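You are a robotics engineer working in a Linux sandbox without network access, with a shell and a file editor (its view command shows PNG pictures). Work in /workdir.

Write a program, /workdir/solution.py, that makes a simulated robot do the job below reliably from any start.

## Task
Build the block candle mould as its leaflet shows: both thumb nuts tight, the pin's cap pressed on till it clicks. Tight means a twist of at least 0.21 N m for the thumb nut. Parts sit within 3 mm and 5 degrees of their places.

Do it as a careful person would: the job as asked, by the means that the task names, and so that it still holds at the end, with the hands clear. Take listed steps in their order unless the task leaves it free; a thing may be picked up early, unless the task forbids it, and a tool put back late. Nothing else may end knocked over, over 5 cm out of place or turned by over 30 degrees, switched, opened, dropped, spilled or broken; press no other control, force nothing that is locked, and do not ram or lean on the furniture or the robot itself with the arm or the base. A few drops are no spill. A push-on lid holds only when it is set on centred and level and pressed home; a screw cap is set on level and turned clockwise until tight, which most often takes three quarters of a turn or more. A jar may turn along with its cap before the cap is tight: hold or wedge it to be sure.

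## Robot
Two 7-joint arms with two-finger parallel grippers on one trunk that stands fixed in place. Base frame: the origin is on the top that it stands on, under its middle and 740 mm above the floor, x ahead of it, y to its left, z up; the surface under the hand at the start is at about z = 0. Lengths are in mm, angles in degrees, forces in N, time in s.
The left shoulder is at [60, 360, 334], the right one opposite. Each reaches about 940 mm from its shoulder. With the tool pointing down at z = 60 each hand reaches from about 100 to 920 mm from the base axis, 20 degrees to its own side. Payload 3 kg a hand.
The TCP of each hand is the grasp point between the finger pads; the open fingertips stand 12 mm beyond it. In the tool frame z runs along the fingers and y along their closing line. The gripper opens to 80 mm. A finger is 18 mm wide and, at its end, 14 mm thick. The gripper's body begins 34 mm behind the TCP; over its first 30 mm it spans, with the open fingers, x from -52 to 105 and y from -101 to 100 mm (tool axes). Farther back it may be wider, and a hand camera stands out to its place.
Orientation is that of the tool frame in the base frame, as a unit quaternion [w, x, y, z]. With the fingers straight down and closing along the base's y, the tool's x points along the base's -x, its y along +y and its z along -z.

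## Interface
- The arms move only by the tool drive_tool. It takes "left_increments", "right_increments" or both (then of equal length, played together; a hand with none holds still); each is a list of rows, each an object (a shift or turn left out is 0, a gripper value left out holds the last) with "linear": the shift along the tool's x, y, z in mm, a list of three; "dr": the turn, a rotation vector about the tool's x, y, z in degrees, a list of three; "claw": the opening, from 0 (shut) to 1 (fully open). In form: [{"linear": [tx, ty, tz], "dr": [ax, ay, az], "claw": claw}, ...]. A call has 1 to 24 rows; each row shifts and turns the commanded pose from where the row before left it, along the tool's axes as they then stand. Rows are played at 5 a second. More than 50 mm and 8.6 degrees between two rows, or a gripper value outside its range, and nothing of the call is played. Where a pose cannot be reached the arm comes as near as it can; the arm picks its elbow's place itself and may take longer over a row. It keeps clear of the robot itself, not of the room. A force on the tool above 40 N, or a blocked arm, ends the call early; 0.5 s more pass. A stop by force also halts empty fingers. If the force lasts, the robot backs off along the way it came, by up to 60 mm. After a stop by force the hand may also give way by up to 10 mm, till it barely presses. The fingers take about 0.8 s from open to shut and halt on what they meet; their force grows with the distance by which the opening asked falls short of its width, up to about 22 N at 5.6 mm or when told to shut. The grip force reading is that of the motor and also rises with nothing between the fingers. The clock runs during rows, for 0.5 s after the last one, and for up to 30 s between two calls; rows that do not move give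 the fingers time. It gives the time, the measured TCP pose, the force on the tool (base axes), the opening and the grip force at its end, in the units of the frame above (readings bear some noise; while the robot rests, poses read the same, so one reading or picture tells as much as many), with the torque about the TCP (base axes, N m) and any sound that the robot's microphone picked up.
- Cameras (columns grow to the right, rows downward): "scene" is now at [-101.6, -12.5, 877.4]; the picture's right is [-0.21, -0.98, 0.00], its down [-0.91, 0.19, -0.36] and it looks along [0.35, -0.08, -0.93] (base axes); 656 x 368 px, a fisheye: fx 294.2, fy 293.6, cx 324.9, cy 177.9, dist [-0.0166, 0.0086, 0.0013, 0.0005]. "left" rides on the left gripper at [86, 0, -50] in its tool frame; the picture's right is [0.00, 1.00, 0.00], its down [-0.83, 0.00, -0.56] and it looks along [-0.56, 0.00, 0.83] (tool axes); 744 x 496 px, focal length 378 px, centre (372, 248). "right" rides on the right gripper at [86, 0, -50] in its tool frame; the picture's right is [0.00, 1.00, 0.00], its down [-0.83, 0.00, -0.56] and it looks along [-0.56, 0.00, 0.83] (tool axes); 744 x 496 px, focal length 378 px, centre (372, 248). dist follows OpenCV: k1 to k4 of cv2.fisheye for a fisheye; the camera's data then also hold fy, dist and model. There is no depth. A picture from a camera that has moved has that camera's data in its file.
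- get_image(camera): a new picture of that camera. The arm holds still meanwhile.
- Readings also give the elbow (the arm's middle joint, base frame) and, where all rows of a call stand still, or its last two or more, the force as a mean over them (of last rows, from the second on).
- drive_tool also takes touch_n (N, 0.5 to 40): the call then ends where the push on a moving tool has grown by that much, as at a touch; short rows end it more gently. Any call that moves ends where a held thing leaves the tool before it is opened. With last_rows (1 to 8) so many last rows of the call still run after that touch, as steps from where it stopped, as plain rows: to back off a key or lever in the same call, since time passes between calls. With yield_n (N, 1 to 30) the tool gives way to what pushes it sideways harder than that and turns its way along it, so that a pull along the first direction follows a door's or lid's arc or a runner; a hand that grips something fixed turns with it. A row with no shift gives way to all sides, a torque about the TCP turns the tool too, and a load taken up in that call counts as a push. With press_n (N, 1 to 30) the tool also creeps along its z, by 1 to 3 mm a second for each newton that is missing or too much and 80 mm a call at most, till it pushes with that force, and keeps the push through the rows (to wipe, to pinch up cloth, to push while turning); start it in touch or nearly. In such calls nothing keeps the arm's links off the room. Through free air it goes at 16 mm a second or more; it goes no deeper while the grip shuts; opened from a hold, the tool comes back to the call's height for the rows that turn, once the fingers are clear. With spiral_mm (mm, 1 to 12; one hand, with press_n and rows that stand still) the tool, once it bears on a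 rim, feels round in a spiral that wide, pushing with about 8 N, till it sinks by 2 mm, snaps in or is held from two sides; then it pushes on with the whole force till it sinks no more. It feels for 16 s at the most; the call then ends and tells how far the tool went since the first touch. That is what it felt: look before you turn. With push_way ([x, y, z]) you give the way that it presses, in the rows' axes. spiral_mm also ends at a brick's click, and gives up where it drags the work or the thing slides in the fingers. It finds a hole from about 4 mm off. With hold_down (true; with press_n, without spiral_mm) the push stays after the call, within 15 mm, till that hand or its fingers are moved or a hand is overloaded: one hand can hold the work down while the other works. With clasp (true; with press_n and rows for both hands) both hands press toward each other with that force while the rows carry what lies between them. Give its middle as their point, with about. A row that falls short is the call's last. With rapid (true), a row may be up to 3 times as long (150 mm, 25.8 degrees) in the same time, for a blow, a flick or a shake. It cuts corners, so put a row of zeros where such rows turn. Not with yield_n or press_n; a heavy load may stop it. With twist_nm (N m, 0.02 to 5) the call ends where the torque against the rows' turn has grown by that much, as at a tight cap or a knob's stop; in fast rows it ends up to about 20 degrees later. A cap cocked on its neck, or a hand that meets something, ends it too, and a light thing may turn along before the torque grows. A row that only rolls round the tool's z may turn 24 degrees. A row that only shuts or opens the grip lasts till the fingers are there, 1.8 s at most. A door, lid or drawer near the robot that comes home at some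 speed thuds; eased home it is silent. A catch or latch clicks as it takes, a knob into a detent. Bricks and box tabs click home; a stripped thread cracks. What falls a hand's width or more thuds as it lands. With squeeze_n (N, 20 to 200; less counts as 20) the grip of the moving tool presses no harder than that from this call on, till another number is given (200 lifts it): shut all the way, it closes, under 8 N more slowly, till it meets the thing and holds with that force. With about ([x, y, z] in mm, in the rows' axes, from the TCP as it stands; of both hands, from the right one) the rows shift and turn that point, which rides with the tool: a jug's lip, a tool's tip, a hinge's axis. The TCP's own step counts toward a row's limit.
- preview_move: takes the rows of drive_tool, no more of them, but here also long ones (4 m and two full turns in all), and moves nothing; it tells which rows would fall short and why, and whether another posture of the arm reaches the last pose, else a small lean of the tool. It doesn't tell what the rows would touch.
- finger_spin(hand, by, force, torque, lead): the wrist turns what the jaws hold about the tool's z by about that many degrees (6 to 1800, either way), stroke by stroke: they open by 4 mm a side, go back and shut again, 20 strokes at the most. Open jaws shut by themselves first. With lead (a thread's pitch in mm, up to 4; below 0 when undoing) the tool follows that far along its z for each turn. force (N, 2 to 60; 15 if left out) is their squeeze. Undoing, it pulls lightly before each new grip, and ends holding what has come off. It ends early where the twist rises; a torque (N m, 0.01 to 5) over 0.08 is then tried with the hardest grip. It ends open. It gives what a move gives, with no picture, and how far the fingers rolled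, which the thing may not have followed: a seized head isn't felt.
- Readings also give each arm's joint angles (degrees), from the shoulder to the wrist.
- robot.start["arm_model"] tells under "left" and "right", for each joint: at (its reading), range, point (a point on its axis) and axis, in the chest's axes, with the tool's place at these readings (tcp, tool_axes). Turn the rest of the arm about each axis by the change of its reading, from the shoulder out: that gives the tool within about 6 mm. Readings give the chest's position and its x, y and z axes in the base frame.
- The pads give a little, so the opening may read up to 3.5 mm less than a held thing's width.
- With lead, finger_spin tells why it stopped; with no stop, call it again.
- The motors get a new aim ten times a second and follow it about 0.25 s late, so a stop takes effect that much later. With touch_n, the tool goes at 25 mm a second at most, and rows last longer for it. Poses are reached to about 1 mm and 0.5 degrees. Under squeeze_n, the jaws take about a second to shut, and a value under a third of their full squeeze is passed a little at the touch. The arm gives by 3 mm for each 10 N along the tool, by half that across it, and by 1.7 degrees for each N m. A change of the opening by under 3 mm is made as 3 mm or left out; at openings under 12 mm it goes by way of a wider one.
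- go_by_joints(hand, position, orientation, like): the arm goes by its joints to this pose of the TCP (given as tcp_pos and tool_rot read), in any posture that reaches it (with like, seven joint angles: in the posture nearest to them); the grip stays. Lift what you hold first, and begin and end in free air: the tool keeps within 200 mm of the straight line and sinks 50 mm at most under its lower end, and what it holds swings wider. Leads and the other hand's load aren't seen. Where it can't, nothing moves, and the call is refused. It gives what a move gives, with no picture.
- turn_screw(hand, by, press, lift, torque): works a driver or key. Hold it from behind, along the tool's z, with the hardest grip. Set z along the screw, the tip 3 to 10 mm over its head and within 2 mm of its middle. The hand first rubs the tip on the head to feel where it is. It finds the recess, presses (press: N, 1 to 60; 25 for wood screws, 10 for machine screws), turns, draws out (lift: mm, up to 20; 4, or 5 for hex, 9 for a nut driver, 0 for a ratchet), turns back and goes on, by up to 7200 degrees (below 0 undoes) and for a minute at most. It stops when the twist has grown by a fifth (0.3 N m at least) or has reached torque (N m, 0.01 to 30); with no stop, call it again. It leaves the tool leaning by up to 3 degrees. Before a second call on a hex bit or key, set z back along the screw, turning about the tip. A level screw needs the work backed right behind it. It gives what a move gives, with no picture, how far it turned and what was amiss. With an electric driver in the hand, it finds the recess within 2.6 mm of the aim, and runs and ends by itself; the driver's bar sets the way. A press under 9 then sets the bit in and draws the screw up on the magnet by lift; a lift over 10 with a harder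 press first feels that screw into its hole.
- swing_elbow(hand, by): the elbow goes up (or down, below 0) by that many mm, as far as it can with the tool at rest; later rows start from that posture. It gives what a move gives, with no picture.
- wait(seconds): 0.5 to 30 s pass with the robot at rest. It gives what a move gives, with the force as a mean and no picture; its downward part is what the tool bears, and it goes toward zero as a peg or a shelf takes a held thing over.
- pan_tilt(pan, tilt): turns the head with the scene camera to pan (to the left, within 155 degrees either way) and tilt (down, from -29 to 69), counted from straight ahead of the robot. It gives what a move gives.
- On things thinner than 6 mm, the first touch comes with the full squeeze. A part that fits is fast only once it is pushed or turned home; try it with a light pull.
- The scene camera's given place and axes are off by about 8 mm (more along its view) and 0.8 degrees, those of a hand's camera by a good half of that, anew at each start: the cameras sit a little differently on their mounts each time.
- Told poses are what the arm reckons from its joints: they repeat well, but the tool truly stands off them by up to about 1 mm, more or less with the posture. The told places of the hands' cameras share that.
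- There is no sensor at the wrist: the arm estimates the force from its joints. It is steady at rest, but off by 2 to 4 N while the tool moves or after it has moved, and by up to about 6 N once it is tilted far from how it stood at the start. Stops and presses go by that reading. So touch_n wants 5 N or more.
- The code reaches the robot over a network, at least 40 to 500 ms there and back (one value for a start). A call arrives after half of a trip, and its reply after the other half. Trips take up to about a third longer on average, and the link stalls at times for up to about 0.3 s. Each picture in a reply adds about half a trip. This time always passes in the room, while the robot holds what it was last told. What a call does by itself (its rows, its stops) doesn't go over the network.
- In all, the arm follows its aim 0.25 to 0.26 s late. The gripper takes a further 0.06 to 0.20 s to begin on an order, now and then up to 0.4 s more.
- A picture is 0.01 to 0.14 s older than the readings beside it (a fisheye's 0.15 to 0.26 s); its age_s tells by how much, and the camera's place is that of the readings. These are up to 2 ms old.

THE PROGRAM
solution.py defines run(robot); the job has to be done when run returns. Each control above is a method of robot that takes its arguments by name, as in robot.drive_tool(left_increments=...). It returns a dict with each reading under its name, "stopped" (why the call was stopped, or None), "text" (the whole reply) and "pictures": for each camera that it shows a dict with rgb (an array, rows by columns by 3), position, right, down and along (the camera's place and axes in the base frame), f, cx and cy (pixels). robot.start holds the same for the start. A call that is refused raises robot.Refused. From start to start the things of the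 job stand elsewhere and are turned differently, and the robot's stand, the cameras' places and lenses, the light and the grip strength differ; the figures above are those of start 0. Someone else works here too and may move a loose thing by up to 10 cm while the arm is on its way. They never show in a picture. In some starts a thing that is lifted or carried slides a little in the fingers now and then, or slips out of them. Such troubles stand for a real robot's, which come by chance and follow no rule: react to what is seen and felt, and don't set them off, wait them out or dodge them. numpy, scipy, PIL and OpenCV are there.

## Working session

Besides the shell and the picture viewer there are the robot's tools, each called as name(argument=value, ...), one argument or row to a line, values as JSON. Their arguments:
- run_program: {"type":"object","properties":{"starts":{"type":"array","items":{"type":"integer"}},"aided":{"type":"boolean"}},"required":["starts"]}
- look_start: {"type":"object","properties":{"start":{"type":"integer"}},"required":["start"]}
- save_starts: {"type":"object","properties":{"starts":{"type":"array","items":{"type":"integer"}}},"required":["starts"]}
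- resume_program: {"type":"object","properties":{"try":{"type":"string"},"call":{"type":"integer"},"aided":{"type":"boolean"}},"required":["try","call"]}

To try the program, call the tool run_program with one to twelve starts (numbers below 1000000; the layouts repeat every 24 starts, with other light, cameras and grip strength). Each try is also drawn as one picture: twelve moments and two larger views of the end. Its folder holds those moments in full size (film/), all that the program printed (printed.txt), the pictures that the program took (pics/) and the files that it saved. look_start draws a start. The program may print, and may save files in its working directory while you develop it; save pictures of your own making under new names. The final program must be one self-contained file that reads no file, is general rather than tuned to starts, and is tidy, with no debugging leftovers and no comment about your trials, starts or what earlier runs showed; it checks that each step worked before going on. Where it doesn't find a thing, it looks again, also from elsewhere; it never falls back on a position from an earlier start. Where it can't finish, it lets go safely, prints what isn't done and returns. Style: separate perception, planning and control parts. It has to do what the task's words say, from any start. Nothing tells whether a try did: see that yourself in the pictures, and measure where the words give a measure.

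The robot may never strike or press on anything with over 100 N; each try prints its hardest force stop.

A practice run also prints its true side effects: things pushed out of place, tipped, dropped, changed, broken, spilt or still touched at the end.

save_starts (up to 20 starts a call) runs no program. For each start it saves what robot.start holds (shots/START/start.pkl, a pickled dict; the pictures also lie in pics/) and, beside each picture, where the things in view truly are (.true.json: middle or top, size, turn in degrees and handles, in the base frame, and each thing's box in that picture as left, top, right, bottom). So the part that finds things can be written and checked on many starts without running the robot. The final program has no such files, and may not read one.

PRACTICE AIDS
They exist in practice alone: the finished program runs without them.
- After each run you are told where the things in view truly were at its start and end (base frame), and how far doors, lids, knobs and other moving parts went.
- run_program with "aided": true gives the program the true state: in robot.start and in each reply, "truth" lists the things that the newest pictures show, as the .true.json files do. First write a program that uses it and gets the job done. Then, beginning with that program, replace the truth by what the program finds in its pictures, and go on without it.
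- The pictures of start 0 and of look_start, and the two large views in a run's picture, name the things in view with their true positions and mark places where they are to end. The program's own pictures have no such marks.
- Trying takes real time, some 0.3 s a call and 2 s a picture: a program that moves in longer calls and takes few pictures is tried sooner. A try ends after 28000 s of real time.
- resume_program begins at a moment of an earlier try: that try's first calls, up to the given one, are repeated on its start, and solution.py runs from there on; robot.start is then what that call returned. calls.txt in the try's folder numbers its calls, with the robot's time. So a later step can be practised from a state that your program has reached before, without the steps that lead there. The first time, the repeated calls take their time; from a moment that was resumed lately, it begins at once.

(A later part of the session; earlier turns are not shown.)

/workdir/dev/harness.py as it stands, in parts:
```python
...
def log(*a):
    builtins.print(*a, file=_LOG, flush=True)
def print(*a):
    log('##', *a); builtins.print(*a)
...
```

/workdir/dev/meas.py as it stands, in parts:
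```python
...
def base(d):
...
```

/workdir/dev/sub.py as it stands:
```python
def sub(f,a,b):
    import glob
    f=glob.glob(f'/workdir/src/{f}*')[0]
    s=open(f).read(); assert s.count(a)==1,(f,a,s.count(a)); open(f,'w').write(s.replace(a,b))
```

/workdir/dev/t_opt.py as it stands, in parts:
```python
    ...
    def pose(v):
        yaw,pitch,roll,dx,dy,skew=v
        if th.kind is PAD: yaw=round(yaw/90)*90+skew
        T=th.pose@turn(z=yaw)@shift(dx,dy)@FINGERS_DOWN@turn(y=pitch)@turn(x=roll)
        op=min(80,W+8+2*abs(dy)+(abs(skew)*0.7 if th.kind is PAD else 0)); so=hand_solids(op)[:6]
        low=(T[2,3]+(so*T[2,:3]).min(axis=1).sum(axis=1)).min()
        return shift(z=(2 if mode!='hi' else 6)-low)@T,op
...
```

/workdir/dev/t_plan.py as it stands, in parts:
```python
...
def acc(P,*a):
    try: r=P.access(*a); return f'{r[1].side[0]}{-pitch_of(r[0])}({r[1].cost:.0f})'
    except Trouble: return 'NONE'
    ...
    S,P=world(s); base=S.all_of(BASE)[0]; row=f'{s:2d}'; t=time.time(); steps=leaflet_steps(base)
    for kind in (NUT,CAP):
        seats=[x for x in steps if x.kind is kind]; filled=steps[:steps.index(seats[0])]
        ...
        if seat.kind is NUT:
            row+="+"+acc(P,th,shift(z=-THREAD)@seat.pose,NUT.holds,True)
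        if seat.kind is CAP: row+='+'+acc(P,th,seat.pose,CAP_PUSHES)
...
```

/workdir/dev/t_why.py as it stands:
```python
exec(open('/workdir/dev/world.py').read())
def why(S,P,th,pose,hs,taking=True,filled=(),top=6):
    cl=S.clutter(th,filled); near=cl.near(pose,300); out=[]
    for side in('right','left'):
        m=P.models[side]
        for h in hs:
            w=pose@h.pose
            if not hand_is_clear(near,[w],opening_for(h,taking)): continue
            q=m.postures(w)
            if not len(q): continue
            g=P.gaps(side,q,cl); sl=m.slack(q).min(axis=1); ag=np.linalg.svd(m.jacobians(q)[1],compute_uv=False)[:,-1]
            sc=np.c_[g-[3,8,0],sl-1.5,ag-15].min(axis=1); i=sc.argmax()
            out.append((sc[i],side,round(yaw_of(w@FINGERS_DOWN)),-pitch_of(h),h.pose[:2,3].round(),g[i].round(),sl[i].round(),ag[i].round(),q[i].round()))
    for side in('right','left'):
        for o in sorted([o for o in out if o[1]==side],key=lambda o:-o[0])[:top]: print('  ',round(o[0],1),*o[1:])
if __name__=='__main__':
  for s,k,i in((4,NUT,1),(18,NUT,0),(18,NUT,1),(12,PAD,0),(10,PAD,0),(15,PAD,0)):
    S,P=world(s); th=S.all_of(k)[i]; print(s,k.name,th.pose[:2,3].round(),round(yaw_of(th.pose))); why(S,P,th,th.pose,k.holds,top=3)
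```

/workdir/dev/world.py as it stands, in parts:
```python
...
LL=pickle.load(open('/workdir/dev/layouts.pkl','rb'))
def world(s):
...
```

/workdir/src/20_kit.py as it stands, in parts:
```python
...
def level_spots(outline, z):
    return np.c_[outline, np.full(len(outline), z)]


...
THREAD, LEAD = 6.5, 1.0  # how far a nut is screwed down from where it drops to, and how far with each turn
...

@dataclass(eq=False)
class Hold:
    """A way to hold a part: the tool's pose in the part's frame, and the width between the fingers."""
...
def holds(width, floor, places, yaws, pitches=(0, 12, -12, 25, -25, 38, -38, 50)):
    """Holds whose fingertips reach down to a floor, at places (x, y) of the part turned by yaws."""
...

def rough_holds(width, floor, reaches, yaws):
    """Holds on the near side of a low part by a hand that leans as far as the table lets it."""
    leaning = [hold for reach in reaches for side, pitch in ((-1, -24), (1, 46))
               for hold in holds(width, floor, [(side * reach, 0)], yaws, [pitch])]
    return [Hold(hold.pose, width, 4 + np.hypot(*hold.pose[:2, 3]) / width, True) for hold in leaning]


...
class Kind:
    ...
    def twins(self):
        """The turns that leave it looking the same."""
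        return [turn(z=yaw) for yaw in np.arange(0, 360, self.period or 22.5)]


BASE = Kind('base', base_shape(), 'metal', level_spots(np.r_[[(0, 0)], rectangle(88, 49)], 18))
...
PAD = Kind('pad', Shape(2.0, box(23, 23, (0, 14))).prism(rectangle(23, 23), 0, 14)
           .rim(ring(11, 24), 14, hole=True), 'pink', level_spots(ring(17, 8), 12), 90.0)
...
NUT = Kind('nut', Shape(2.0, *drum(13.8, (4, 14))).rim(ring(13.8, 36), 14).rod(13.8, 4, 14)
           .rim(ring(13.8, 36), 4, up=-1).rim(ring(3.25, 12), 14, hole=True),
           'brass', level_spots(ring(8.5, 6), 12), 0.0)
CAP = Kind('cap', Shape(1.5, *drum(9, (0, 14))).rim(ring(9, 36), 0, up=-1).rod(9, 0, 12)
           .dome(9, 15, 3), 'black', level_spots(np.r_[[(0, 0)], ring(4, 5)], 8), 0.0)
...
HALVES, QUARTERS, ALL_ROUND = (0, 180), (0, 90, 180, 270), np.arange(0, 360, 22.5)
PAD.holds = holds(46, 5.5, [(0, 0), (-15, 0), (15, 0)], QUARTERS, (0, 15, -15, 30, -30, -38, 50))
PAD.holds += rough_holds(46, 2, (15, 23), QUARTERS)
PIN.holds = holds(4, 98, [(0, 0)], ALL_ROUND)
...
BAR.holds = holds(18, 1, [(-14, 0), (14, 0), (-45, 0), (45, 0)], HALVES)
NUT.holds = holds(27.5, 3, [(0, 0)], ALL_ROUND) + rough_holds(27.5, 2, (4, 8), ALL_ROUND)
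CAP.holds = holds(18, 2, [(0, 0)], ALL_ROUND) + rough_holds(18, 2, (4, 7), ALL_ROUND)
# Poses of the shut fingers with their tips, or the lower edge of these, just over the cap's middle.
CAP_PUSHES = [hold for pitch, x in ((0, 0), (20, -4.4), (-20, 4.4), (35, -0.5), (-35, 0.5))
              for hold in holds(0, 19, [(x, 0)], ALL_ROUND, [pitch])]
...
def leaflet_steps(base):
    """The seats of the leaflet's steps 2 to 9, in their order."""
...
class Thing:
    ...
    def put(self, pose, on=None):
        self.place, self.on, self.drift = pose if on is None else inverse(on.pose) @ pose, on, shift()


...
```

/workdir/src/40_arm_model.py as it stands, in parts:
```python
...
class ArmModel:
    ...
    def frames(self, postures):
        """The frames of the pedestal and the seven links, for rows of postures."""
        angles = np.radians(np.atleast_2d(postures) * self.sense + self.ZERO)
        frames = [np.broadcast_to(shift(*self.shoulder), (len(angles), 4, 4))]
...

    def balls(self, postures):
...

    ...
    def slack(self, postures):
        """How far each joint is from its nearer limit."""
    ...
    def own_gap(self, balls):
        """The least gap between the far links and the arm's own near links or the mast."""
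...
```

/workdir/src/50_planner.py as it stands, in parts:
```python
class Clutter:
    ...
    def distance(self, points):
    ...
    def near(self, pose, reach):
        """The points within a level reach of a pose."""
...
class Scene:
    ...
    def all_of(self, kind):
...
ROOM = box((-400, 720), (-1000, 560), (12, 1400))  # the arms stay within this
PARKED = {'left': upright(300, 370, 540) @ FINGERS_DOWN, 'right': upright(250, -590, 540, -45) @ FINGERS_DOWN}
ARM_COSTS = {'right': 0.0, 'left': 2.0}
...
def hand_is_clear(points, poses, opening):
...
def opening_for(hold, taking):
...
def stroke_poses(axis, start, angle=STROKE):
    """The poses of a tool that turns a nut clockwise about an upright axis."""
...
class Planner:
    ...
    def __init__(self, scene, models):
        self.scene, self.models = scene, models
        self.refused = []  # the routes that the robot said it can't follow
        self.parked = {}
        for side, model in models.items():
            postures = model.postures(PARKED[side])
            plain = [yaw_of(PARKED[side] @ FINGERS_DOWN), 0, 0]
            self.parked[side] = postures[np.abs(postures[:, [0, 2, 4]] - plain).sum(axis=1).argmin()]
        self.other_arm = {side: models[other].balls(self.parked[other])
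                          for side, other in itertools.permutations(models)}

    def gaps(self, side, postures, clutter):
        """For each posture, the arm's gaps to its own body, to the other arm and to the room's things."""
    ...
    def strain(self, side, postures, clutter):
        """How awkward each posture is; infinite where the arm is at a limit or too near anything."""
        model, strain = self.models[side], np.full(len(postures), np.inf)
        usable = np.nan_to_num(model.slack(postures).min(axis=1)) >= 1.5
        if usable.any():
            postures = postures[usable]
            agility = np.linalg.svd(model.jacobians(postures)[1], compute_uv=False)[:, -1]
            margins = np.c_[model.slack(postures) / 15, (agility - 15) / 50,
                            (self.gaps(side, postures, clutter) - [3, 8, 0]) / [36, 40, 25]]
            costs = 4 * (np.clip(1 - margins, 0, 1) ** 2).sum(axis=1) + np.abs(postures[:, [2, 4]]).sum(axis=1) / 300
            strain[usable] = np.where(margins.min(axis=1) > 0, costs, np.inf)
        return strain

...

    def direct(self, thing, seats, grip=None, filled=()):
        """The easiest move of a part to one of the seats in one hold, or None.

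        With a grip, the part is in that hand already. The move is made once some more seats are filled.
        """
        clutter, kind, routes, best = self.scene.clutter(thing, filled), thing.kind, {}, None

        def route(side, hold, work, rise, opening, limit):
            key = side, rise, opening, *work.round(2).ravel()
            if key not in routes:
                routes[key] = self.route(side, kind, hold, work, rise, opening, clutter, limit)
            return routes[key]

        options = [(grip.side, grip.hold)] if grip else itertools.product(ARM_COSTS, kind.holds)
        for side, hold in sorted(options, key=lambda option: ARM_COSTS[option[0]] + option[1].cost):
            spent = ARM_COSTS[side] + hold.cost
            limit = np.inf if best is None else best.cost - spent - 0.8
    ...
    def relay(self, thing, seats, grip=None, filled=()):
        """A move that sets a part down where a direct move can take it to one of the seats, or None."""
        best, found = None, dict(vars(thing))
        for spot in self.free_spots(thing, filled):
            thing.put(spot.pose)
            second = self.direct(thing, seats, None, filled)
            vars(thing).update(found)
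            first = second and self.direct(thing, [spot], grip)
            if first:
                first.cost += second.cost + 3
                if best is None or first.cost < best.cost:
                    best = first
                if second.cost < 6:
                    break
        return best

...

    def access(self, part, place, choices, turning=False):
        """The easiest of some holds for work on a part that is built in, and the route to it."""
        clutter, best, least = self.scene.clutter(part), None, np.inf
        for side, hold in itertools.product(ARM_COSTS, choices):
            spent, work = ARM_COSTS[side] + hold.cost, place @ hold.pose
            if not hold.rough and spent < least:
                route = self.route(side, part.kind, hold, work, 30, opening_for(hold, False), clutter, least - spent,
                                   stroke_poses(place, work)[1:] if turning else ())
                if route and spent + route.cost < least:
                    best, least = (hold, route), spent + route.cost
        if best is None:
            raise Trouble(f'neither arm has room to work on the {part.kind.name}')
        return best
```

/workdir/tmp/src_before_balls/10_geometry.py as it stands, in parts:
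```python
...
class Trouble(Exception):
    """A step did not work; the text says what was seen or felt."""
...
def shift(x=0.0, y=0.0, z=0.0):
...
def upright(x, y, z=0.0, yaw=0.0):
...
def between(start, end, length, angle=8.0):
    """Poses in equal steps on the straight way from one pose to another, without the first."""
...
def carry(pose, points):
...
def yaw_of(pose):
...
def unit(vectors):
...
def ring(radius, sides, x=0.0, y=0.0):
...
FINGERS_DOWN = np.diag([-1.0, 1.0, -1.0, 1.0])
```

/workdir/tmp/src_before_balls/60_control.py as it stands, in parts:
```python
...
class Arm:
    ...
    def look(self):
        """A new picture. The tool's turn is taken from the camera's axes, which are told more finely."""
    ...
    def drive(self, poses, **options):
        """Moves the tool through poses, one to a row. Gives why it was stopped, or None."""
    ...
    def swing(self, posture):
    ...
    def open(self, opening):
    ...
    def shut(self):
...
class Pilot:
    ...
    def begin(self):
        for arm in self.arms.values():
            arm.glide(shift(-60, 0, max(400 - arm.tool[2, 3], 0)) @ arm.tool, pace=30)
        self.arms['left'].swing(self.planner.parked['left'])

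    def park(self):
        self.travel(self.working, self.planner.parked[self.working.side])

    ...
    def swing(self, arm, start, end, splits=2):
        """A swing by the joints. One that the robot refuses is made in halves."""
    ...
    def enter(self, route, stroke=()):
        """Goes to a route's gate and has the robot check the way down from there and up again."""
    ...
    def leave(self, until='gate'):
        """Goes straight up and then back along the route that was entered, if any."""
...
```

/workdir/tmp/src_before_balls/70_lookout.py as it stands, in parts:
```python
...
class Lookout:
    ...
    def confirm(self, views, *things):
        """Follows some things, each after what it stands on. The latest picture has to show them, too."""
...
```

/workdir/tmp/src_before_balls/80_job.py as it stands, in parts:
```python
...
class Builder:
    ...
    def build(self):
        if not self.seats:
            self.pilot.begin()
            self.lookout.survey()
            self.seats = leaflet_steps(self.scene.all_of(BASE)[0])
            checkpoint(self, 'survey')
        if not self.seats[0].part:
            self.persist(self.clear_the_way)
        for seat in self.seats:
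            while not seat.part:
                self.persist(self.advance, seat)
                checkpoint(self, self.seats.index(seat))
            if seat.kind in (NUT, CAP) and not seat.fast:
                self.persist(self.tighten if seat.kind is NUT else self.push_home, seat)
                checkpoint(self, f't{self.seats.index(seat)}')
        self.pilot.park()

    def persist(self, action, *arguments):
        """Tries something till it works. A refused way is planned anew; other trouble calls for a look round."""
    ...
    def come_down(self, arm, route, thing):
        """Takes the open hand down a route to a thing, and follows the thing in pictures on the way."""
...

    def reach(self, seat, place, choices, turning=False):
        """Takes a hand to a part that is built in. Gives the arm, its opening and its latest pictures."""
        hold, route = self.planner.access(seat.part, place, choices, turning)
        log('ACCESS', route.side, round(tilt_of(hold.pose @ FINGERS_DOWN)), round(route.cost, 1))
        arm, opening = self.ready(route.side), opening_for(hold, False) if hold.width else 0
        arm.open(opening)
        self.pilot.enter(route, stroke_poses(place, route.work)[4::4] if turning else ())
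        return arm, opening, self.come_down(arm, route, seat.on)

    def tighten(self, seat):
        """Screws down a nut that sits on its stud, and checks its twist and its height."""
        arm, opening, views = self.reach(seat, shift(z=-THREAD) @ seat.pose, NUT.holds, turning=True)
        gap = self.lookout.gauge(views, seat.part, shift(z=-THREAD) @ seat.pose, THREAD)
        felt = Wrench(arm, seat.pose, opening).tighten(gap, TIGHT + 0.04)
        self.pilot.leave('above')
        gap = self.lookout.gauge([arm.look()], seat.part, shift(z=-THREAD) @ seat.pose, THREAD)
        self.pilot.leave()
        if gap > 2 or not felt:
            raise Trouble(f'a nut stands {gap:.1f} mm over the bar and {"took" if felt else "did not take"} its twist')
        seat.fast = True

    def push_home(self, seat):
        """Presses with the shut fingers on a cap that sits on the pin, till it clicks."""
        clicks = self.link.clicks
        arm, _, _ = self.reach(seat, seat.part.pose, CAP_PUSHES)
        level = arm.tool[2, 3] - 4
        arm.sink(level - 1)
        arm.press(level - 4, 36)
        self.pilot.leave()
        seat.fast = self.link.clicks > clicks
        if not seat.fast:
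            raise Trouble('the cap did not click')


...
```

```bash
cd /workdir; export OMP_NUM_THREADS=1; cat > tmp/t.py <<'P'
exec(open('/workdir/dev/t_why.py').read().split("if __name__")[0])
def rough(width,floors,reaches,yaws,pitches):
    out=[]
    for f,r,p in itertools.product(floors,reaches,pitches):
        out+=holds(width,f,[(np.sign(p)*r,0)],yaws,[p])
    return out
if sys.argv[1]=='0':
  for s in (15,10,12,21):
    S,P=world(s); th=S.all_of(PAD)[0]; print(s)
    for sk in (0,10,20):
        print(' skew',sk); hs=rough(46+sk*0.7,(2,6),(23,),sorted({q+d for q in QUARTERS for d in(-sk,sk)}),(-12,-18,-24,-28,38,46,51)); why(S,P,th,th.pose,hs,top=2)
else:
  for s,i in ((4,1),(18,0),(18,1)):
    S,P=world(s); th=S.all_of(NUT)[i]; print(s)
    for f in (2,5): print(' floor',f); why(S,P,th,th.pose,rough(27.5,(f,),(8,),np.arange(0,360,11.25),(-12,-18,-24,-28,38,46,50)),top=2)
P
(timeout 570 python3 tmp/t.py 0 > tmp/p1.txt 2>&1 &) ; timeout 570 python3 tmp/t.py 1 > tmp/p2.txt 2>&1; sleep 20; cat tmp/p1.txt tmp/p2.txt | cut -c1-110
```

```text
15
 skew 0
   -13.0 right 180 -12 [23. -0.] [-10. 443.  40.] 5.0 20.0 [   4.   22.  -40.  169. -119.   -8.  -96.]
   -13.3 right 180 -12 [23. -0.] [-10. 448.  26.] 5.0 16.0 [-14.  21.  18. 169. 118.  -6.  66.]
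   -18.0 left 180 -12 [23. -0.] [ 41. -10.  43.] 22.0 24.0 [  80.   77.   -5.   40.   19.   67. -109.]
   -18.3 left 180 -12 [23. -0.] [119. -10.  40.] 8.0 21.0 [-122.  -91. -114.   36.  -58.   75.  -92.]
 skew 10
   -21.2 right -170 -12 [23.  4.] [-18. 444.  38.] 4.0 44.0 [ -4.  23.  -0. 161. 160.  -8.   6.]
   -21.5 right -170 -12 [23.  4.] [-18. 443.  42.] 3.0 15.0 [   1.   20.  -36.  171. -115.   -4. -109.]
   -26.2 left -170 -12 [23.  4.] [ 19. -18.  48.] 7.0 41.0 [ -91.  -74.  157.   49.   38.   63. -106.]
   -26.5 left -170 -12 [23.  4.] [ 19. -18.  45.] 25.0 41.0 [  89.   74.  -23.   49.   38.   63. -106.]
 skew 20
   -29.7 right -160 -12 [22.  8.] [-27. 446.  44.] 1.0 14.0 [ 16.  19.   1. 173. 112.  -1.  66.]
   -30.1 right -160 -12 [22.  8.] [-27. 443.  42.] 1.0 18.0 [ 23.  20.  -5. 173. 112.   1.  66.]
   -34.7 left -160 -12 [22.  8.] [-21. -27.  54.] 12.0 55.0 [ 108.   87.  -67.   54.   85.   76. -106.]
   -35.1 left -160 -12 [22.  8.] [ 93. -27.  52.] 29.0 52.0 [ 67.  70.  19.  58.  -8.  53. -82.]
10
 skew 0
   1.4 right -176 -24 [ 0. 23.] [  4. 396.  28.] 3.0 64.0 [-140.  -38.  138.  156. -129.  -30.  -56.]
   1.1 right -176 -24 [ 0. 23.] [  4. 410.  18.] 6.0 64.0 [  35.   37.  -37.  155. -134.  -27.  -52.]
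   -3.6 left -176 -24 [ 0. 23.] [149.   4.  53.] 6.0 74.0 [-123.  -60. -158.   77.    5.   52. -109.]
   -3.9 left -176 -24 [ 0. 23.] [208.   4.  44.] 26.0 74.0 [-136.  -69. -138.   76.  -21.   53.  -96.]
 skew 10
   3.7 right -166 -24 [-4. 23.] [  7. 445.  11.] 9.0 71.0 [ -6.  34.  24. 152. 150. -24.  34.]
   2.7 right -166 -24 [-4. 23.] [  6. 444.   5.] 9.0 72.0 [ -4.  33.  21. 152. 154. -24.  28.]
   -1.3 left -166 -24 [-4. 23.] [ 2.  7. 60.] 37.0 84.0 [  99.   62.  -34.   79.   65.   63. -126.]
   -2.3 left -166 -24 [-4. 23.] [ 1.  6. 64.] 37.0 84.0 [  99.   62.  -35.   79.   65.   64. -126.]
 skew 20
   -3.1 right -156 -18 [-8. 22.] [ -0. 442.  45.] 7.0 41.0 [-20.  34.  48. 164. 114. -26.  71.]
   -6.7 right -156 -12 [-8. 22.] [ -4. 444.  58.] 7.0 20.0 [  9.  22.  25. 167. 121.  -8.  68.]
   -8.1 left -156 -18 [-8. 22.] [80. -0. 57.] 47.0 85.0 [  76.   52.   -0.   87.   28.   41. -102.]
   -11.7 left -156 -12 [-8. 22.] [118.  -4.  58.] 45.0 87.0 [ 65.  54.  13.  88.   2.  38. -84.]
12
 skew 0
   3.8 right -150 -24 [23. -0.] [  7. 357.  33.] 7.0 66.0 [-127.  -39.  136.  156. -134.  -26.  -66.]
   2.9 right -150 -24 [23. -0.] [  6. 380.  40.] 10.0 74.0 [  44.   35.  -33.  153. -152.  -23.  -46.]
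   -1.2 left -150 -24 [23. -0.] [66.  7. 61.] 45.0 83.0 [  80.   54.   -6.   85.   43.   42. -106.]
   -2.1 left -150 -24 [23. -0.] [65.  6. 63.] 45.0 83.0 [  80.   54.   -6.   86.   44.   42. -106.]
 skew 10
   10.8 right 20 51 [23. -4.] [ 14. 474.  11.] 12.0 96.0 [ 139.  -28. -139.  162.  -35.   57.   21.]
   2.5 right -140 -24 [23.  4.] [  5. 334.  50.] 6.0 62.0 [  63.   42.  -50.  158. -127.  -27.  -79.]
   6.0 left 20 51 [23. -4.] [86. 14.  7.] 37.0 80.0 [ 76.  62. -11.  74.  69.  69.  48.]
   -2.5 left -140 -24 [23.  4.] [69.  5. 65.] 47.0 81.0 [ 79.  52.  -3.  90.  44.  35. -99.]
 skew 20
   8.1 right 10 51 [22. -8.] [ 11. 444.  18.] 11.0 126.0 [ -3.  19.   7. 163.  -8.  49.   4.]
   2.2 right 10 46 [22. -8.] [  5. 497.  26.] 10.0 86.0 [-61.  31.  50. 164. -42.  55.  28.]
   -2.8 left 10 46 [22. -8.] [14.  5.  1.] 3.0 73.0 [-75. -96. 100.  65. 126. 109.  51.]
   -3.6 left 10 46 [22. -8.] [72.  4.  4.] 2.0 65.0 [-101.  -68.  162.   64.   65.   77.   48.]
21
 skew 0
   4.3 right -105 46 [-23.   0.] [  7. 462.  86.] 7.0 82.0 [156. -24. 140. 167.  55.  54. -19.]
   3.4 right -105 46 [-23.   0.] [  6. 445.  86.] 7.0 78.0 [ -6.  32. -54. 167.  63.  64. -24.]
   -73.6 left -15 -12 [ 0. 23.] [ 15. -66.  86.] 15.0 15.0 [ 77.  84.  33.  33. -49.  67.  86.]
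   -75.7 left -15 -12 [ 0. 23.] [ 13. -68.  86.] 13.0 11.0 [-103.  -86. -142.   31.  -54.   69.   86.]
 skew 10
   11.6 right -95 51 [-23.  -4.] [ 15. 441.  82.] 14.0 106.0 [ 16.  62. -62. 160.  72.  94. -36.]
   8.6 right -95 46 [-23.  -4.] [ 12. 446.  86.] 12.0 101.0 [-149.  -83.  115.  162.   84.  113.  -39.]
   -67.2 left -25 -12 [ 4. 23.] [ 81. -59.  84.] 11.0 38.0 [-115.  -88. -119.   44.  -80.   71.   84.]
   -69.6 left -25 -12 [ 4. 23.] [ 96. -62.  81.] 4.0 37.0 [-117.  -95. -103.   43.  -96.   76.   84.]
 skew 20
   14.8 right -85 51 [-22.  -8.] [ 20. 445.  82.] 16.0 112.0 [ 31.  83. -64. 157.  77. 112. -44.]
   9.8 right 95 -24 [-22.  -8.] [ 13. 516.  86.] 12.0 74.0 [-95.  36.  34. 153. 152. -21.  51.]
   -74.2 left -35 -12 [ 8. 22.] [ 19. -66.  86.] 28.0 49.0 [ 83.  71.   8.  54. -22.  50.  64.]
   -75.8 left -35 -12 [ 8. 22.] [ -2. -68.  86.] 28.0 48.0 [89. 71. -3. 54. -9. 48. 58.]
4
 floor 2
   -13.3 right -138 -12 [4. 7.] [-10. 399.  55.] 1.0 19.0 [ 50.  19.  -5. 173. 111.   2.  71.]
   -13.7 right -149 -12 [6. 6.] [-11. 433.  39.] 6.0 22.0 [ 21.  22.  12. 168. 128.  -5.  54.]
   -18.3 left -138 -12 [4. 7.] [ 46. -10.  57.] 45.0 85.0 [ 84.  54.  -7.  87.  27.  36. -79.]
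   -18.7 left -149 -12 [6. 6.] [ 63. -11.  58.] 45.0 84.0 [ 80.  54.  -2.  84.  21.  39. -86.]
 floor 5
   -10.0 right -138 -18 [4. 7.] [ -7. 436.  31.] 7.0 28.0 [  7.  27.  29. 167. 118. -17.  56.]
   -10.5 right -149 -18 [6. 6.] [ -8. 416.  15.] 2.0 61.0 [  33.   28.  -23.  157. -162.  -14.  -39.]
   -15.0 left -138 -18 [4. 7.] [167.  -7.  33.] 42.0 91.0 [ 53.  57.  28.  90. -13.  30. -59.]
   -15.5 left -149 -18 [6. 6.] [199.  -8.  30.] 22.0 85.0 [-134.  -63. -142.   86.  -25.   38.  -64.]
18
 floor 2
   13.0 right -167 -12 [ 2. -8.] [ 16. 411.  40.] 15.0 37.0 [  33.   24.   -9.  159. -145.  -10.  -24.]
   -18.5 right -77 -12 [8. 2.] [-16. 277.  46.] 0.0 30.0 [124.  24. -31. 174. 103.  11.  66.]
   8.0 left -167 -12 [ 2. -8.] [160.  16.  40.] 19.0 92.0 [-145.  -55. -137.  107.  -40.   37.  -69.]
   -23.5 left -77 -12 [8. 2.] [ 44. -16.  47.] 44.0 66.0 [ 93.  40. -10. 118.  24.  11. -14.]
 floor 5
   13.2 right -167 -12 [ 2. -8.] [ 16. 412.  43.] 15.0 40.0 [  33.   24.   -8.  159. -149.  -11.  -19.]
   -17.7 right -77 -12 [8. 2.] [-15. 271.  49.] 3.0 14.0 [ 92.  20.  -6. 171. 110.  -1.  54.]
   8.2 left -167 -12 [ 2. -8.] [160.  16.  45.] 51.0 96.0 [ 45.  48.  33. 108. -23.  32. -79.]
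   -22.7 left -77 -12 [8. 2.] [130. -15.  45.] 44.0 75.0 [ 32.  55.  46. 112. -75.  33.  51.]
18
 floor 2
   12.7 right 163 -18 [8. 2.] [ 16. 460.  86.] 14.0 60.0 [-29.  30.  27. 154. 150. -19.  44.]
   12.7 right -174 -18 [7. 4.] [ 16. 448.  86.] 14.0 56.0 [-13.  29.  20. 154. 149. -19.  31.]
   7.8 left 163 -18 [8. 2.] [129.  16.  86.] 21.0 34.0 [  58.   78.   38.   47.  -23.   72. -117.]
   7.8 left 174 -18 [7. 3.] [196.  16.  86.] 12.0 49.0 [-135.  -87. -115.   54.  -53.   73.  -96.]
 floor 5
   15.7 right -6 46 [7. 3.] [ 19. 508.  83.] 17.0 118.0 [-107.   81.   64.  157.  -73.   99.   54.]
   15.4 right 6 46 [7. 4.] [ 19. 513.  82.] 17.0 117.0 [-100.   78.   65.  157.  -73.   99.   48.]
   11.0 left 6 46 [7. 4.] [147.  19.  70.] 17.0 27.0 [54. 82. 33. 43. 11. 75. 66.]
   8.5 left 174 -18 [7. 3.] [71. 17. 86.] 31.0 48.0 [  76.   68.   -2.   56.   21.   64. -122.]
```

```bash
cd /workdir; export OMP_NUM_THREADS=1; cat > tmp/t.py <<'P'
exec(open('/workdir/dev/t_why.py').read().split("if __name__")[0])
for s,idx in ((20,6),(20,7),(4,3),(4,2)):
    S,P=world(s); base=S.all_of(BASE)[0]; steps=leaflet_steps(base); seat=steps[idx]; print(s,idx,seat.pose[:3,3].round(),P.parked['right'].round())
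    th=S.all_of(seat.kind)[0]
    for tw in seat.kind.twins[:1]:
        why(S,P,th,shift(z=seat.drops[0])@seat.pose@tw,seat.kind.holds,False,steps[:idx],top=2)
        keep=P.other_arm['left']
        for j1 in (0,-20,-70,-90,-110,-135):
            P.other_arm['left']=P.models['right'].balls([j1,-20,0,100,0,60,0]); print('   j1',j1,end=''); 
            import io,contextlib; b=io.StringIO()
            with contextlib.redirect_stdout(b): why(S,P,th,shift(z=seat.drops[0])@seat.pose@tw,seat.kind.holds,False,steps[:idx],top=1)
            print(b.getvalue().splitlines()[-1])
P
python3 tmp/t.py
```

```text
20 6 [ 273. -420.   21.] [-48. -44.  -2. 127.  -1.  97.  -4.]
   7.0 right -169 0 [0. 0.] [ 38. 501.  86.] 8.0 23.0 [  72.   10.  -96.  159. -154.  -25.  -59.]
   6.9 right 11 0 [0. 0.] [ 23. 512.  86.] 8.0 23.0 [-103.   11.   96.  159.  154.  -25. -174.]
   -4.7 left -169 12 [0. 0.] [52.  3. 86.] 26.0 11.0 [ 79.  73.  -4.  33.  -9.  74. -89.]
   -4.7 left 11 -12 [0. 0.] [52.  3. 86.] 26.0 11.0 [79. 73. -4. 33. -9. 74. 91.]
   j1 0   -4.0 left 11 -12 [0. 0.] [46. 26. 86.] 26.0 11.0 [ 82.  73. -15.  33.   2.  74.  88.]
   j1 -20   -4.0 left 11 -12 [0. 0.] [46. 26. 86.] 26.0 11.0 [ 82.  73. -15.  33.   2.  74.  88.]
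   j1 -70   -27.1 left 11 -12 [0. 0.] [ 66. -19.  86.] 23.0 8.0 [ 70.  75.  23.  30. -35.  78.  96.]
   j1 -90   -41.4 left 11 -12 [0. 0.] [ 66. -33.  86.] 23.0 8.0 [ 70.  75.  23.  30. -35.  78.  96.]
   j1 -110   -42.7 left 11 -12 [0. 0.] [ 66. -35.  86.] 23.0 8.0 [ 70.  75.  23.  30. -35.  78.  96.]
   j1 -135   -26.2 left 11 -12 [0. 0.] [ 66. -18.  86.] 23.0 8.0 [ 70.  75.  23.  30. -35.  78.  96.]
20 7 [ 343. -406.   21.] [-48. -44.  -2. 127.  -1.  97.  -4.]
   19.2 right -169 -25 [0. 0.] [ 50. 510.  86.] 21.0 123.0 [-105.   75.   91.  153.  -68.   97. -144.]
   19.2 right 11 25 [0. 0.] [ 50. 510.  86.] 21.0 123.0 [-105.   75.   91.  153.  -68.   97.   36.]
   j1 0   19.2 right -169 -25 [0. 0.] [ 50. 510.  86.] 21.0 123.0 [-105.   75.   91.  153.  -68.   97. -144.]
   j1 -20   19.2 right -169 -25 [0. 0.] [ 50. 510.  86.] 21.0 123.0 [-105.   75.   91.  153.  -68.   97. -144.]
   j1 -70   19.2 right -169 -25 [0. 0.] [ 50. 510.  86.] 21.0 123.0 [-105.   75.   91.  153.  -68.   97. -144.]
   j1 -90   19.2 right -169 -25 [0. 0.] [ 50. 510.  86.] 21.0 123.0 [-105.   75.   91.  153.  -68.   97. -144.]
   j1 -110   19.2 right -169 -25 [0. 0.] [ 50. 510.  86.] 21.0 123.0 [-105.   75.   91.  153.  -68.   97. -144.]
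   j1 -135   19.2 right -169 -25 [0. 0.] [ 50. 510.  86.] 21.0 123.0 [-105.   75.   91.  153.  -68.   97. -144.]
4 3 [ 280. -440.    7.] [-48. -44.  -2. 127.  -1.  97.  -4.]
   10.8 right -100 0 [0. 0.] [ 32. 509.  86.] 12.0 33.0 [-73.  11.  62. 156. 151. -21. -64.]
   10.8 right -10 0 [0. 0.] [ 31. 509.  86.] 12.0 33.0 [ -73.   11.   62.  156.  151.  -21. -154.]
   1.1 left 170 25 [0. 0.] [128.   9.  86.] 7.0 29.0 [  57.   92.   83.   39. -111.   83.  -92.]
   -5.4 left -10 -25 [0. 0.] [29.  3. 86.] 1.0 30.0 [-94. -72. 163.  43.  -8.  58.  76.]
   j1 0   -6.1 left -10 -25 [0. 0.] [92.  2. 86.] 21.0 28.0 [-116.  -78. -139.   39.  -69.   70.   88.]
   j1 -20   14.5 left 170 25 [0. 0.] [37. 22. 86.] 28.0 30.0 [  83.   71.  -10.   43.  -17.   59. -102.]
   j1 -70   -28.0 left -10 -25 [0. 0.] [  9. -20.  86.] 5.0 28.0 [-77. -94.  95.  39.  67.  70.  58.]
   j1 -90   -41.8 left 170 50 [0. 0.] [-31. -34.  86.] 19.0 49.0 [-73. -80. 128.  55.   1.  47. -94.]
   j1 -110   -38.1 left 170 50 [0. 0.] [-16. -30.  86.] 25.0 49.0 [101.  74. -37.  54. -19.  48. -86.]
   j1 -135   -35.0 left 170 50 [0. 0.] [119. -27.  86.] 17.0 53.0 [  59.   82.   58.   51. -113.   80.  -74.]
4 2 [ 293. -369.    7.] [-48. -44.  -2. 127.  -1.  97.  -4.]
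   10.9 right -100 0 [0. 0.] [ 28. 485.  86.] 12.0 33.0 [-56.  11.  63. 157. 151. -21. -46.]
   10.9 right -10 0 [0. 0.] [ 28. 485.  86.] 12.0 33.0 [ -56.   11.   63.  157.  151.  -21. -136.]
   40.9 left 170 0 [0. 0.] [102.  52.  86.] 42.0 60.0 [  70.   57.    3.   66.   -3.   58. -117.]
   22.7 left 170 12 [0. 0.] [235.  31.  86.] 25.0 76.0 [ 38.  74.  64.  69. -77.  73. -86.]
   j1 0   44.3 left 170 12 [0. 0.] [91. 65. 86.] 46.0 71.0 [  74.   53.    1.   73.  -15.   49. -106.]
   j1 -20   44.1 left 170 12 [0. 0.] [103.  53.  86.] 46.0 71.0 [  70.   53.    6.   73.  -20.   50. -104.]
   j1 -70   33.4 left 170 0 [0. 0.] [168.  41.  86.] 37.0 61.0 [  52.   62.   33.   64.  -33.   62. -104.]
   j1 -90   26.1 left 170 0 [0. 0.] [200.  34.  86.] 31.0 61.0 [ 45.  68.  48.  63. -49.  67. -99.]
   j1 -110   27.7 left 170 0 [0. 0.] [200.  36.  86.] 31.0 61.0 [ 45.  68.  48.  63. -49.  67. -99.]
   j1 -135   40.9 left 170 0 [0. 0.] [102.  56.  86.] 42.0 60.0 [  70.   57.    3.   66.   -3.   58. -117.]
```

```bash
cd /workdir; export OMP_NUM_THREADS=1; cat > tmp/t.py <<'P'
exec(open('/workdir/dev/world.py').read())
for s in range(24):
    L=LL[s]; b=L['mould base'][0]; near=lambda n:[round(np.hypot(e[0]-60,e[1]+360)) for e in L[n]]
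    print(s,'base',np.round(b[:2]),'r',near('mould base'),'yaw-radial',round((b[3]-np.degrees(np.arctan2(b[1]+360,b[0]-60))+90)%180-90),'pad',near('mould pad'),'nuts',near('thumb nut'),'cap',near('pin cap'),'fr',near('top frame'),'bar',near('centring bar'))
S,P=world(20); m=P.models['right']; print(P.parked)
for q in ([-18,-30,-45,115,0,90,0],[-18,-35,-40,120,-20,90,-20],[-15,-20,-55,105,-15,90,-20]):
    f=m.frames(np.array(q,float)); print(q,f[-1][0][:3,3].round(),f[-1][0][:3,2].round(2),f[4][0][:3,3].round(),m.own_gap(m.balls(q)))
P
python3 tmp/t.py; grep -n "" runs/030_start2/log.txt | awk -F'F ' '{print $2}' | awk -F'M' '{print $1}' | sort -u | awk '{gsub(/[][]/,""); if ($1*$1+$2*$2>50) print}' | head
```

```text
0 base [ 145. -137.] r [239] yaw-radial -75 pad [409] nuts [318, 194] cap [472] fr [336] bar [250]
1 base [ 382. -413.] r [326] yaw-radial -34 pad [208] nuts [309, 288] cap [252] fr [441] bar [377]
2 base [ 385. -112.] r [409] yaw-radial 54 pad [179] nuts [235, 330] cap [226] fr [334] bar [246]
3 base [ 359. -105.] r [393] yaw-radial 42 pad [171] nuts [224, 341] cap [485] fr [355] bar [268]
4 base [ 322. -411.] r [267] yaw-radial -89 pad [404] nuts [241, 125] cap [313] fr [439] bar [383]
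5 base [ 320. -207.] r [302] yaw-radial 60 pad [181] nuts [439, 141] cap [207] fr [344] bar [255]
6 base [ 367. -115.] r [393] yaw-radial -42 pad [308] nuts [215, 189] cap [290] fr [366] bar [278]
7 base [ 260. -130.] r [305] yaw-radial -22 pad [145] nuts [176, 164] cap [482] fr [313] bar [225]
8 base [ 279. -117.] r [327] yaw-radial 43 pad [240] nuts [441, 189] cap [405] fr [309] bar [222]
9 base [ 401. -111.] r [422] yaw-radial 37 pad [176] nuts [291, 142] cap [203] fr [399] bar [313]
10 base [ 364. -397.] r [306] yaw-radial 44 pad [120] nuts [448, 298] cap [217] fr [370] bar [320]
11 base [ 319. -158.] r [328] yaw-radial 54 pad [183] nuts [161, 184] cap [456] fr [367] bar [279]
12 base [ 387. -308.] r [331] yaw-radial 90 pad [121] nuts [195, 221] cap [265] fr [390] bar [305]
13 base [191. -74.] r [315] yaw-radial -50 pad [409] nuts [362, 183] cap [154] fr [307] bar [226]
14 base [304. -81.] r [371] yaw-radial 40 pad [511] nuts [149, 213] cap [238] fr [401] bar [312]
15 base [ 326. -393.] r [268] yaw-radial 56 pad [119] nuts [330, 356] cap [281] fr [475] bar [407]
16 base [ 309. -168.] r [314] yaw-radial 59 pad [176] nuts [444, 174] cap [388] fr [365] bar [278]
17 base [ 295. -106.] r [346] yaw-radial 38 pad [472] nuts [235, 219] cap [201] fr [354] bar [267]
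18 base [ 255. -106.] r [320] yaw-radial 9 pad [407] nuts [154, 150] cap [479] fr [346] bar [260]
19 base [ 349. -123.] r [374] yaw-radial -68 pad [244] nuts [207, 173] cap [213] fr [342] bar [255]
20 base [ 308. -413.] r [254] yaw-radial 23 pad [220] nuts [420, 325] cap [261] fr [465] bar [398]
21 base [ 349. -392.] r [291] yaw-radial 6 pad [122] nuts [210, 292] cap [281] fr [453] bar [390]
22 base [178. -53.] r [329] yaw-radial 57 pad [481] nuts [157, 236] cap [377] fr [370] bar [284]
23 base [329. -36.] r [421] yaw-radial 40 pad [408] nuts [437, 275] cap [354] fr [309] bar [232]
{'left': array([ -0.96, -53.86,  -0.71, 131.94,  -0.59, 101.92,  -1.5 ]), 'right': array([-47.73, -44.15,  -1.58, 127.12,  -1.11,  97.03,  -4.  ])}
[-18, -30, -45, 115, 0, 90, 0] [ 225. -754.  499.] [ 0.28  0.22 -0.93] [ -60. -382.  637.] [246.03]
[-18, -35, -40, 120, -20, 90, -20] [ 190. -754.  485.] [ 0.    0.04 -1.  ] [ -80. -371.  629.] [231.7]
[-15, -20, -55, 105, -15, 90, -20] [ 142. -845.  494.] [ 0.    0.06 -1.  ] [ -19. -409.  647.] [262.87]
  3.2 -13.2  -3.5 
  5.6 -21.8   2.3 
-1.6 -7.   2.2 
-13.3   2.8   3.4 
-13.6   5.    6.  
-13.8   5.9   6.6 
-13.9   8.9   4.6 
-14.    7.8   7.2 
-14.1   3.1   6.9 
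-14.2   6.3   5.6 
```

```bash
cd /workdir; export OMP_NUM_THREADS=1; python3 - <<'P'
exec(open('dev/sub.py').read())
# rough holds
s=open('src/20_kit.py').read()
a=s.index("def rough_holds"); b=s.index("@dataclass(eq=False)\nclass Kind")
s=s[:a]+'''def rough_holds(width, reach, yaws):
    """Holds on the near rim of a low part, by a hand that leans about as far as the table lets it."""
    return [Hold(hold.pose, width, 4 + floor / 4, True)
            for pitch, floor in ((-12, 2), (-18, 2), (-24, 2), (46, 2), (51, 5.5))
            for hold in holds(width, floor, [(np.sign(pitch) * reach, 0)], yaws, [pitch])]


'''+s[b:]
open('src/20_kit.py','w').write(s)
sub('20',"PAD.holds += rough_holds(46, 2, (15, 23), QUARTERS)","PAD.holds += [Hold(hold.pose, hold.width, hold.cost + abs(skew) / 8, True) for skew in (0, 10, -10, 20, -20)\n              for hold in rough_holds(46 + abs(skew) / 2, 23, np.add(QUARTERS, skew))]")
sub('20',"rough_holds(27.5, 2, (4, 8), ALL_ROUND)","rough_holds(27.5, 8, np.arange(0, 360, 11.25))")
sub('20',"rough_holds(18, 2, (4, 7), ALL_ROUND)","rough_holds(18, 7, np.arange(0, 360, 11.25))")
sub('20',"# Poses of the shut fingers","# The base is taken by the web between two sockets, with a corner of each fingertip in one of them.\nBASE.holds = [hold for pitch in (40, -28) for hold in holds(50, 14.5, [(np.sign(pitch) * 38, 0)], (90, 270), [pitch])]\n# Poses of the shut fingers")
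# planner
sub('50',"PARKED = {'left': upright(300, 370, 540) @ FINGERS_DOWN, 'right': upright(250, -590, 540, -45) @ FINGERS_DOWN}",
 "PARKED = {'left': np.array([0, -54, 0, 132, 0, 102, 0.0]), 'right': np.array([-18, -42, -28, 126, -20, 95, -12.0])}")
sub('50','''        self.parked = {}
        for side, model in models.items():
            postures = model.postures(PARKED[side])
            plain = [yaw_of(PARKED[side] @ FINGERS_DOWN), 0, 0]
            self.parked[side] = postures[np.abs(postures[:, [0, 2, 4]] - plain).sum(axis=1).argmin()]
        self.other_arm = {side: models[other].balls(self.parked[other])
                          for side, other in itertools.permutations(models)}
''','''        self.other_arm = {side: models[other].balls(PARKED[other]) for side, other in itertools.permutations(models)}
''')
sub('60',"self.arms['left'].swing(self.planner.parked['left'])","self.arms['left'].swing(PARKED['left'])")
sub('60',"self.planner.parked[self.working.side]","PARKED[self.working.side]")
sub('50','''            margins = np.c_[model.slack(postures) / 15, (agility - 15) / 50,
                            (self.gaps(side, postures, clutter) - [3, 8, 0]) / [36, 40, 25]]
            costs = 4 * (np.clip(1 - margins, 0, 1) ** 2).sum(axis=1) + np.abs(postures[:, [2, 4]]).sum(axis=1) / 300
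''','''            gaps = self.gaps(side, postures, clutter)
            margins = np.c_[model.slack(postures) / 15, (agility - 15) / 50, (gaps + 2) / [42, 48, 27]]
            costs = 4 * (np.clip(1 - margins, 0, 1) ** 2).sum(axis=1) + np.clip(6 - gaps, 0, 8).sum(axis=1) / 2
            costs += np.abs(postures[:, [2, 4]]).sum(axis=1) / 300
''')
sub('50',"def direct(self, thing, seats, grip=None, filled=()):","def direct(self, thing, seats, grip=None, filled=(), routes=None):")
sub('50','''        With a grip, the part is in that hand already. The move is made once some more seats are filled.
        """
        clutter, kind, routes, best = self.scene.clutter(thing, filled), thing.kind, {}, None
''','''        With a grip, the part is in that hand already. The move is made once some more seats are filled.
        Routes that were planned before in the same scene can be handed in.
        """
        clutter, kind, best = self.scene.clutter(thing, filled), thing.kind, None
        routes = {} if routes is None else routes
''')
sub('50',"best, found = None, dict(vars(thing))","best, found, routes = None, dict(vars(thing)), {}")
sub('50',"first = second and self.direct(thing, [spot], grip)","first = second and self.direct(thing, [spot], grip, (), routes)")
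s=open('src/50_planner.py').read()
a=s.index("    def access(")
s=s[:a]+'''    def access(self, part, place, choices, motion=lambda work: ()):
        """The easiest of some holds for work on a part that stays on its ground, and the route to it.

        The motion gives the poses that the hand has to go through from its pose for work.
        """
        clutter, best, least = self.scene.clutter(part), None, np.inf
        for side, hold in itertools.product(ARM_COSTS, choices):
            spent, work = ARM_COSTS[side] + hold.cost, place @ hold.pose
            if not hold.rough and spent < least:
                route = self.route(side, part.kind, hold, work, 30, opening_for(hold, False), clutter,
                                   least - spent, motion(work))
                if route and spent + route.cost < least:
                    best, least = (hold, route), spent + route.cost
        if best is None:
            raise Trouble(f'neither arm has room to work on the {part.kind.name}')
        return best

    def elbow_room(self, base):
        """A short shift for a base that stands too near one shoulder and too far from the other, or None."""
        near, far = sorted((base.pose[:3, 3] - model.shoulder * [1, 1, 0] for model in self.models.values()),
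                           key=np.linalg.norm)
        if np.linalg.norm(near) > 280 or np.linalg.norm(far) < 720:
            return None
        clutter, skin = self.scene.clutter(base), carry(base.pose, BASE.shape.skin)
        steps = [step for length in (25, 35, 44) for step in level_spots(ring(length, 24), 0)
                 if step @ unit(near) > 15 and clutter.distance(skin + np.outer([0.5, 1], step)[:, None]).min() > 8]
        return max(steps, key=lambda step: step @ near, default=None)
'''
open('src/50_planner.py','w').write(s)
sub('80','''    def reach(self, seat, place, choices, turning=False):
        """Takes a hand to a part that is built in. Gives the arm, its opening and its latest pictures."""
        hold, route = self.planner.access(seat.part, place, choices, turning)
''','''    def reach(self, part, place, choices, motion=lambda work: ()):
        """Takes a hand to a part that stays on its ground. Gives the arm, its opening and its latest pictures."""
        hold, route = self.planner.access(part, place, choices, motion)
''')
sub('80','''        self.pilot.enter(route, stroke_poses(place, route.work)[4::4] if turning else ())
        return arm, opening, self.come_down(arm, route, seat.on)
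''','''        self.pilot.enter(route, motion(route.work)[::-4][::-1])
        return arm, opening, self.come_down(arm, route, part.on or part)

    def make_room(self, base):
        """Slides the empty base a little way out, where it stands too near the robot to be built on."""
        step = self.planner.elbow_room(base)
        if step is not None:
            arm, opening, _ = self.reach(base, base.pose, BASE.holds, lambda work: between(work, shift(*step) @ work, 10))
            arm.shut()
            log('  gripped', arm.opening, step)
            start = arm.tool
            arm.drive(between(start, shift(*step) @ start, 2))
            base.put(shift(*(arm.tool - start)[:2, 3]) @ base.pose)
            arm.open(opening)
            self.pilot.leave('above')
            views = [arm.look()]
            self.pilot.leave()
            self.lookout.confirm([arm.look(), *views], base)
''')
sub('80','''        arm, opening, views = self.reach(seat, shift(z=-THREAD) @ seat.pose, NUT.holds, turning=True)
''','''        arm, opening, views = self.reach(seat.part, shift(z=-THREAD) @ seat.pose, NUT.holds,
                                         lambda work: stroke_poses(seat.pose, work)[1:])
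''')
sub('80',"self.reach(seat, seat.part.pose, CAP_PUSHES)","self.reach(seat.part, seat.part.pose, CAP_PUSHES)")
sub('80',"            self.persist(self.clear_the_way)\n","            self.persist(self.make_room, self.seats[0].on)\n            self.persist(self.clear_the_way)\n")
s=open('dev/t_plan.py').read()
s=s.replace("NUT.holds,True)","NUT.holds,lambda w:stroke_poses(seat.pose,w)[1:])").replace("    for kind in (NUT,CAP):","""    step=P.elbow_room(base)
    if step is not None: row+=f' slide {step.round()} '+acc(P,base,base.pose,BASE.holds,lambda w:between(w,shift(*step)@w,10)); base.put(shift(*step)@base.pose)
    for kind in (NUT,CAP):""")
open('dev/t_plan.py','w').write(s)
P
cat > tmp/t.py <<'P'
exec(open('/workdir/dev/world.py').read())
S,P=world(20); m=P.models['right']
for s in PARKED:
    m=P.models[s]; f=m.frames(PARKED[s]); print(f[-1][0][:3,3].round(),f[-1][0][:3,2].round(2),f[4][0][:3,3].round())
for h in BASE.holds: print(h.pose[:3,3],h.pose[:3,2], hand_is_clear(BASE.shape.skin[BASE.shape.skin[:,2]>22],[h.pose],58))
P
python3 tmp/t.py; (timeout 560 python3 dev/t_plan.py 4 20 18 > tmp/p1.txt 2>&1 &) ; timeout 560 python3 dev/t_plan.py 15 10 12 21 > tmp/p2.txt 2>&1; sleep 5; cat tmp/p1.txt tmp/p2.txt
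```

```text
[299. 360. 540.] [-0. -0. -1.] [-147.  360.  586.]
[ 227. -670.  501.] [-0.05  0.01 -1.  ] [-102. -348.  618.]
[ 0.   38.   29.48] [-0.   -0.64 -0.77] True
[ -0.   -38.    29.48] [ 0.    0.64 -0.77] True
[ -0.   -38.    29.32] [ 0.    0.47 -0.88] True
[ 0.   38.   29.32] [-0.   -0.47 -0.88] True
 4 slide [ 43. -11.   0.] r40(0) early nut:NONE pa:r(7)>r30(3) pi:r(2) po:l(3) po:r(7) po:r(1) po:r(1) fl:r12d17(3) fl:r25d17(4) sm:l-25d17(6) sm:r38d17(5) fr:r(1) ba:r(2) nu:r12(2)+r12(1) nu:NONE+r0(1) ca:r(2)+r0(1) 153
20 slide [ 38. -22.   0.] r40(0) early nut:r12(5) pa:r30(4) pi:r12(2) po:r(2) po:l12(3) po:r12(3) po:r(1) fl:r12d17(4) fl:r25d17(3) sm:l-12d17(4) sm:r-38d17(5) fr:r(1) ba:r(2) nu:r(1)+r0(0) nu:r25(3)+r38(1) ca:r-12(3)+r20(0) 57
18 early nut:l-12(12) pa:r30(4) pi:r(1) po:r12(3) po:r(1) po:r(1) po:l(2) fl:rd17(1) fl:r12d17(3) sm:rd17(2) sm:rd17(3) fr:r(1) ba:r(2) nu:l(2)+l0(0) nu:l-12(6)+r0(0) ca:r(1)+r0(1) 67
15 slide [44.  0.  0.] r-28(0) pa:NONE pi:r(2) po:r(2) po:l12(3) po:r(1) po:r(1) fl:r12d17(3) fl:rd17(2) sm:r12d17(3) sm:r12d17(3) fr:r(1) ba:r(2) nu:r(1)+r0(1) nu:r12(2)+r-25(1) ca:r-12(2)+r0(2) 78
10 pa:r46(14)>r30(3) pi:r(2) po:r(2) po:l(4) po:r(2) po:r(1) fl:r12d17(3) fl:rd17(2) sm:ld17(3) sm:r-25d17(3) fr:r(1) ba:r(2) nu:r(0)+r0(0) nu:r12(3)+r25(1) ca:r25(3)+r-20(0) 62
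12 pa:r46(15)>r30(3) pi:r(1) po:r(1) po:r(1) po:l(2) po:l(3) fl:rd17(2) fl:rd17(2) sm:rd17(2) sm:ld17(3) fr:r(1) ba:r(2) nu:r25(3)+r0(1) nu:l(3)+r12(0) ca:r(2)+r0(1) 73
21 pa:r46(13)>r30(4) pi:r12(2) po:r(1) po:l(2) po:r25(4) po:r(1) fl:ld17(4) fl:r12d17(2) sm:ld17(4) sm:r25d17(4) fr:r(1) ba:r(2) nu:r(1)+r0(0) nu:r38(4)+l0(1) ca:r-25(2)+r20(0) 75
```

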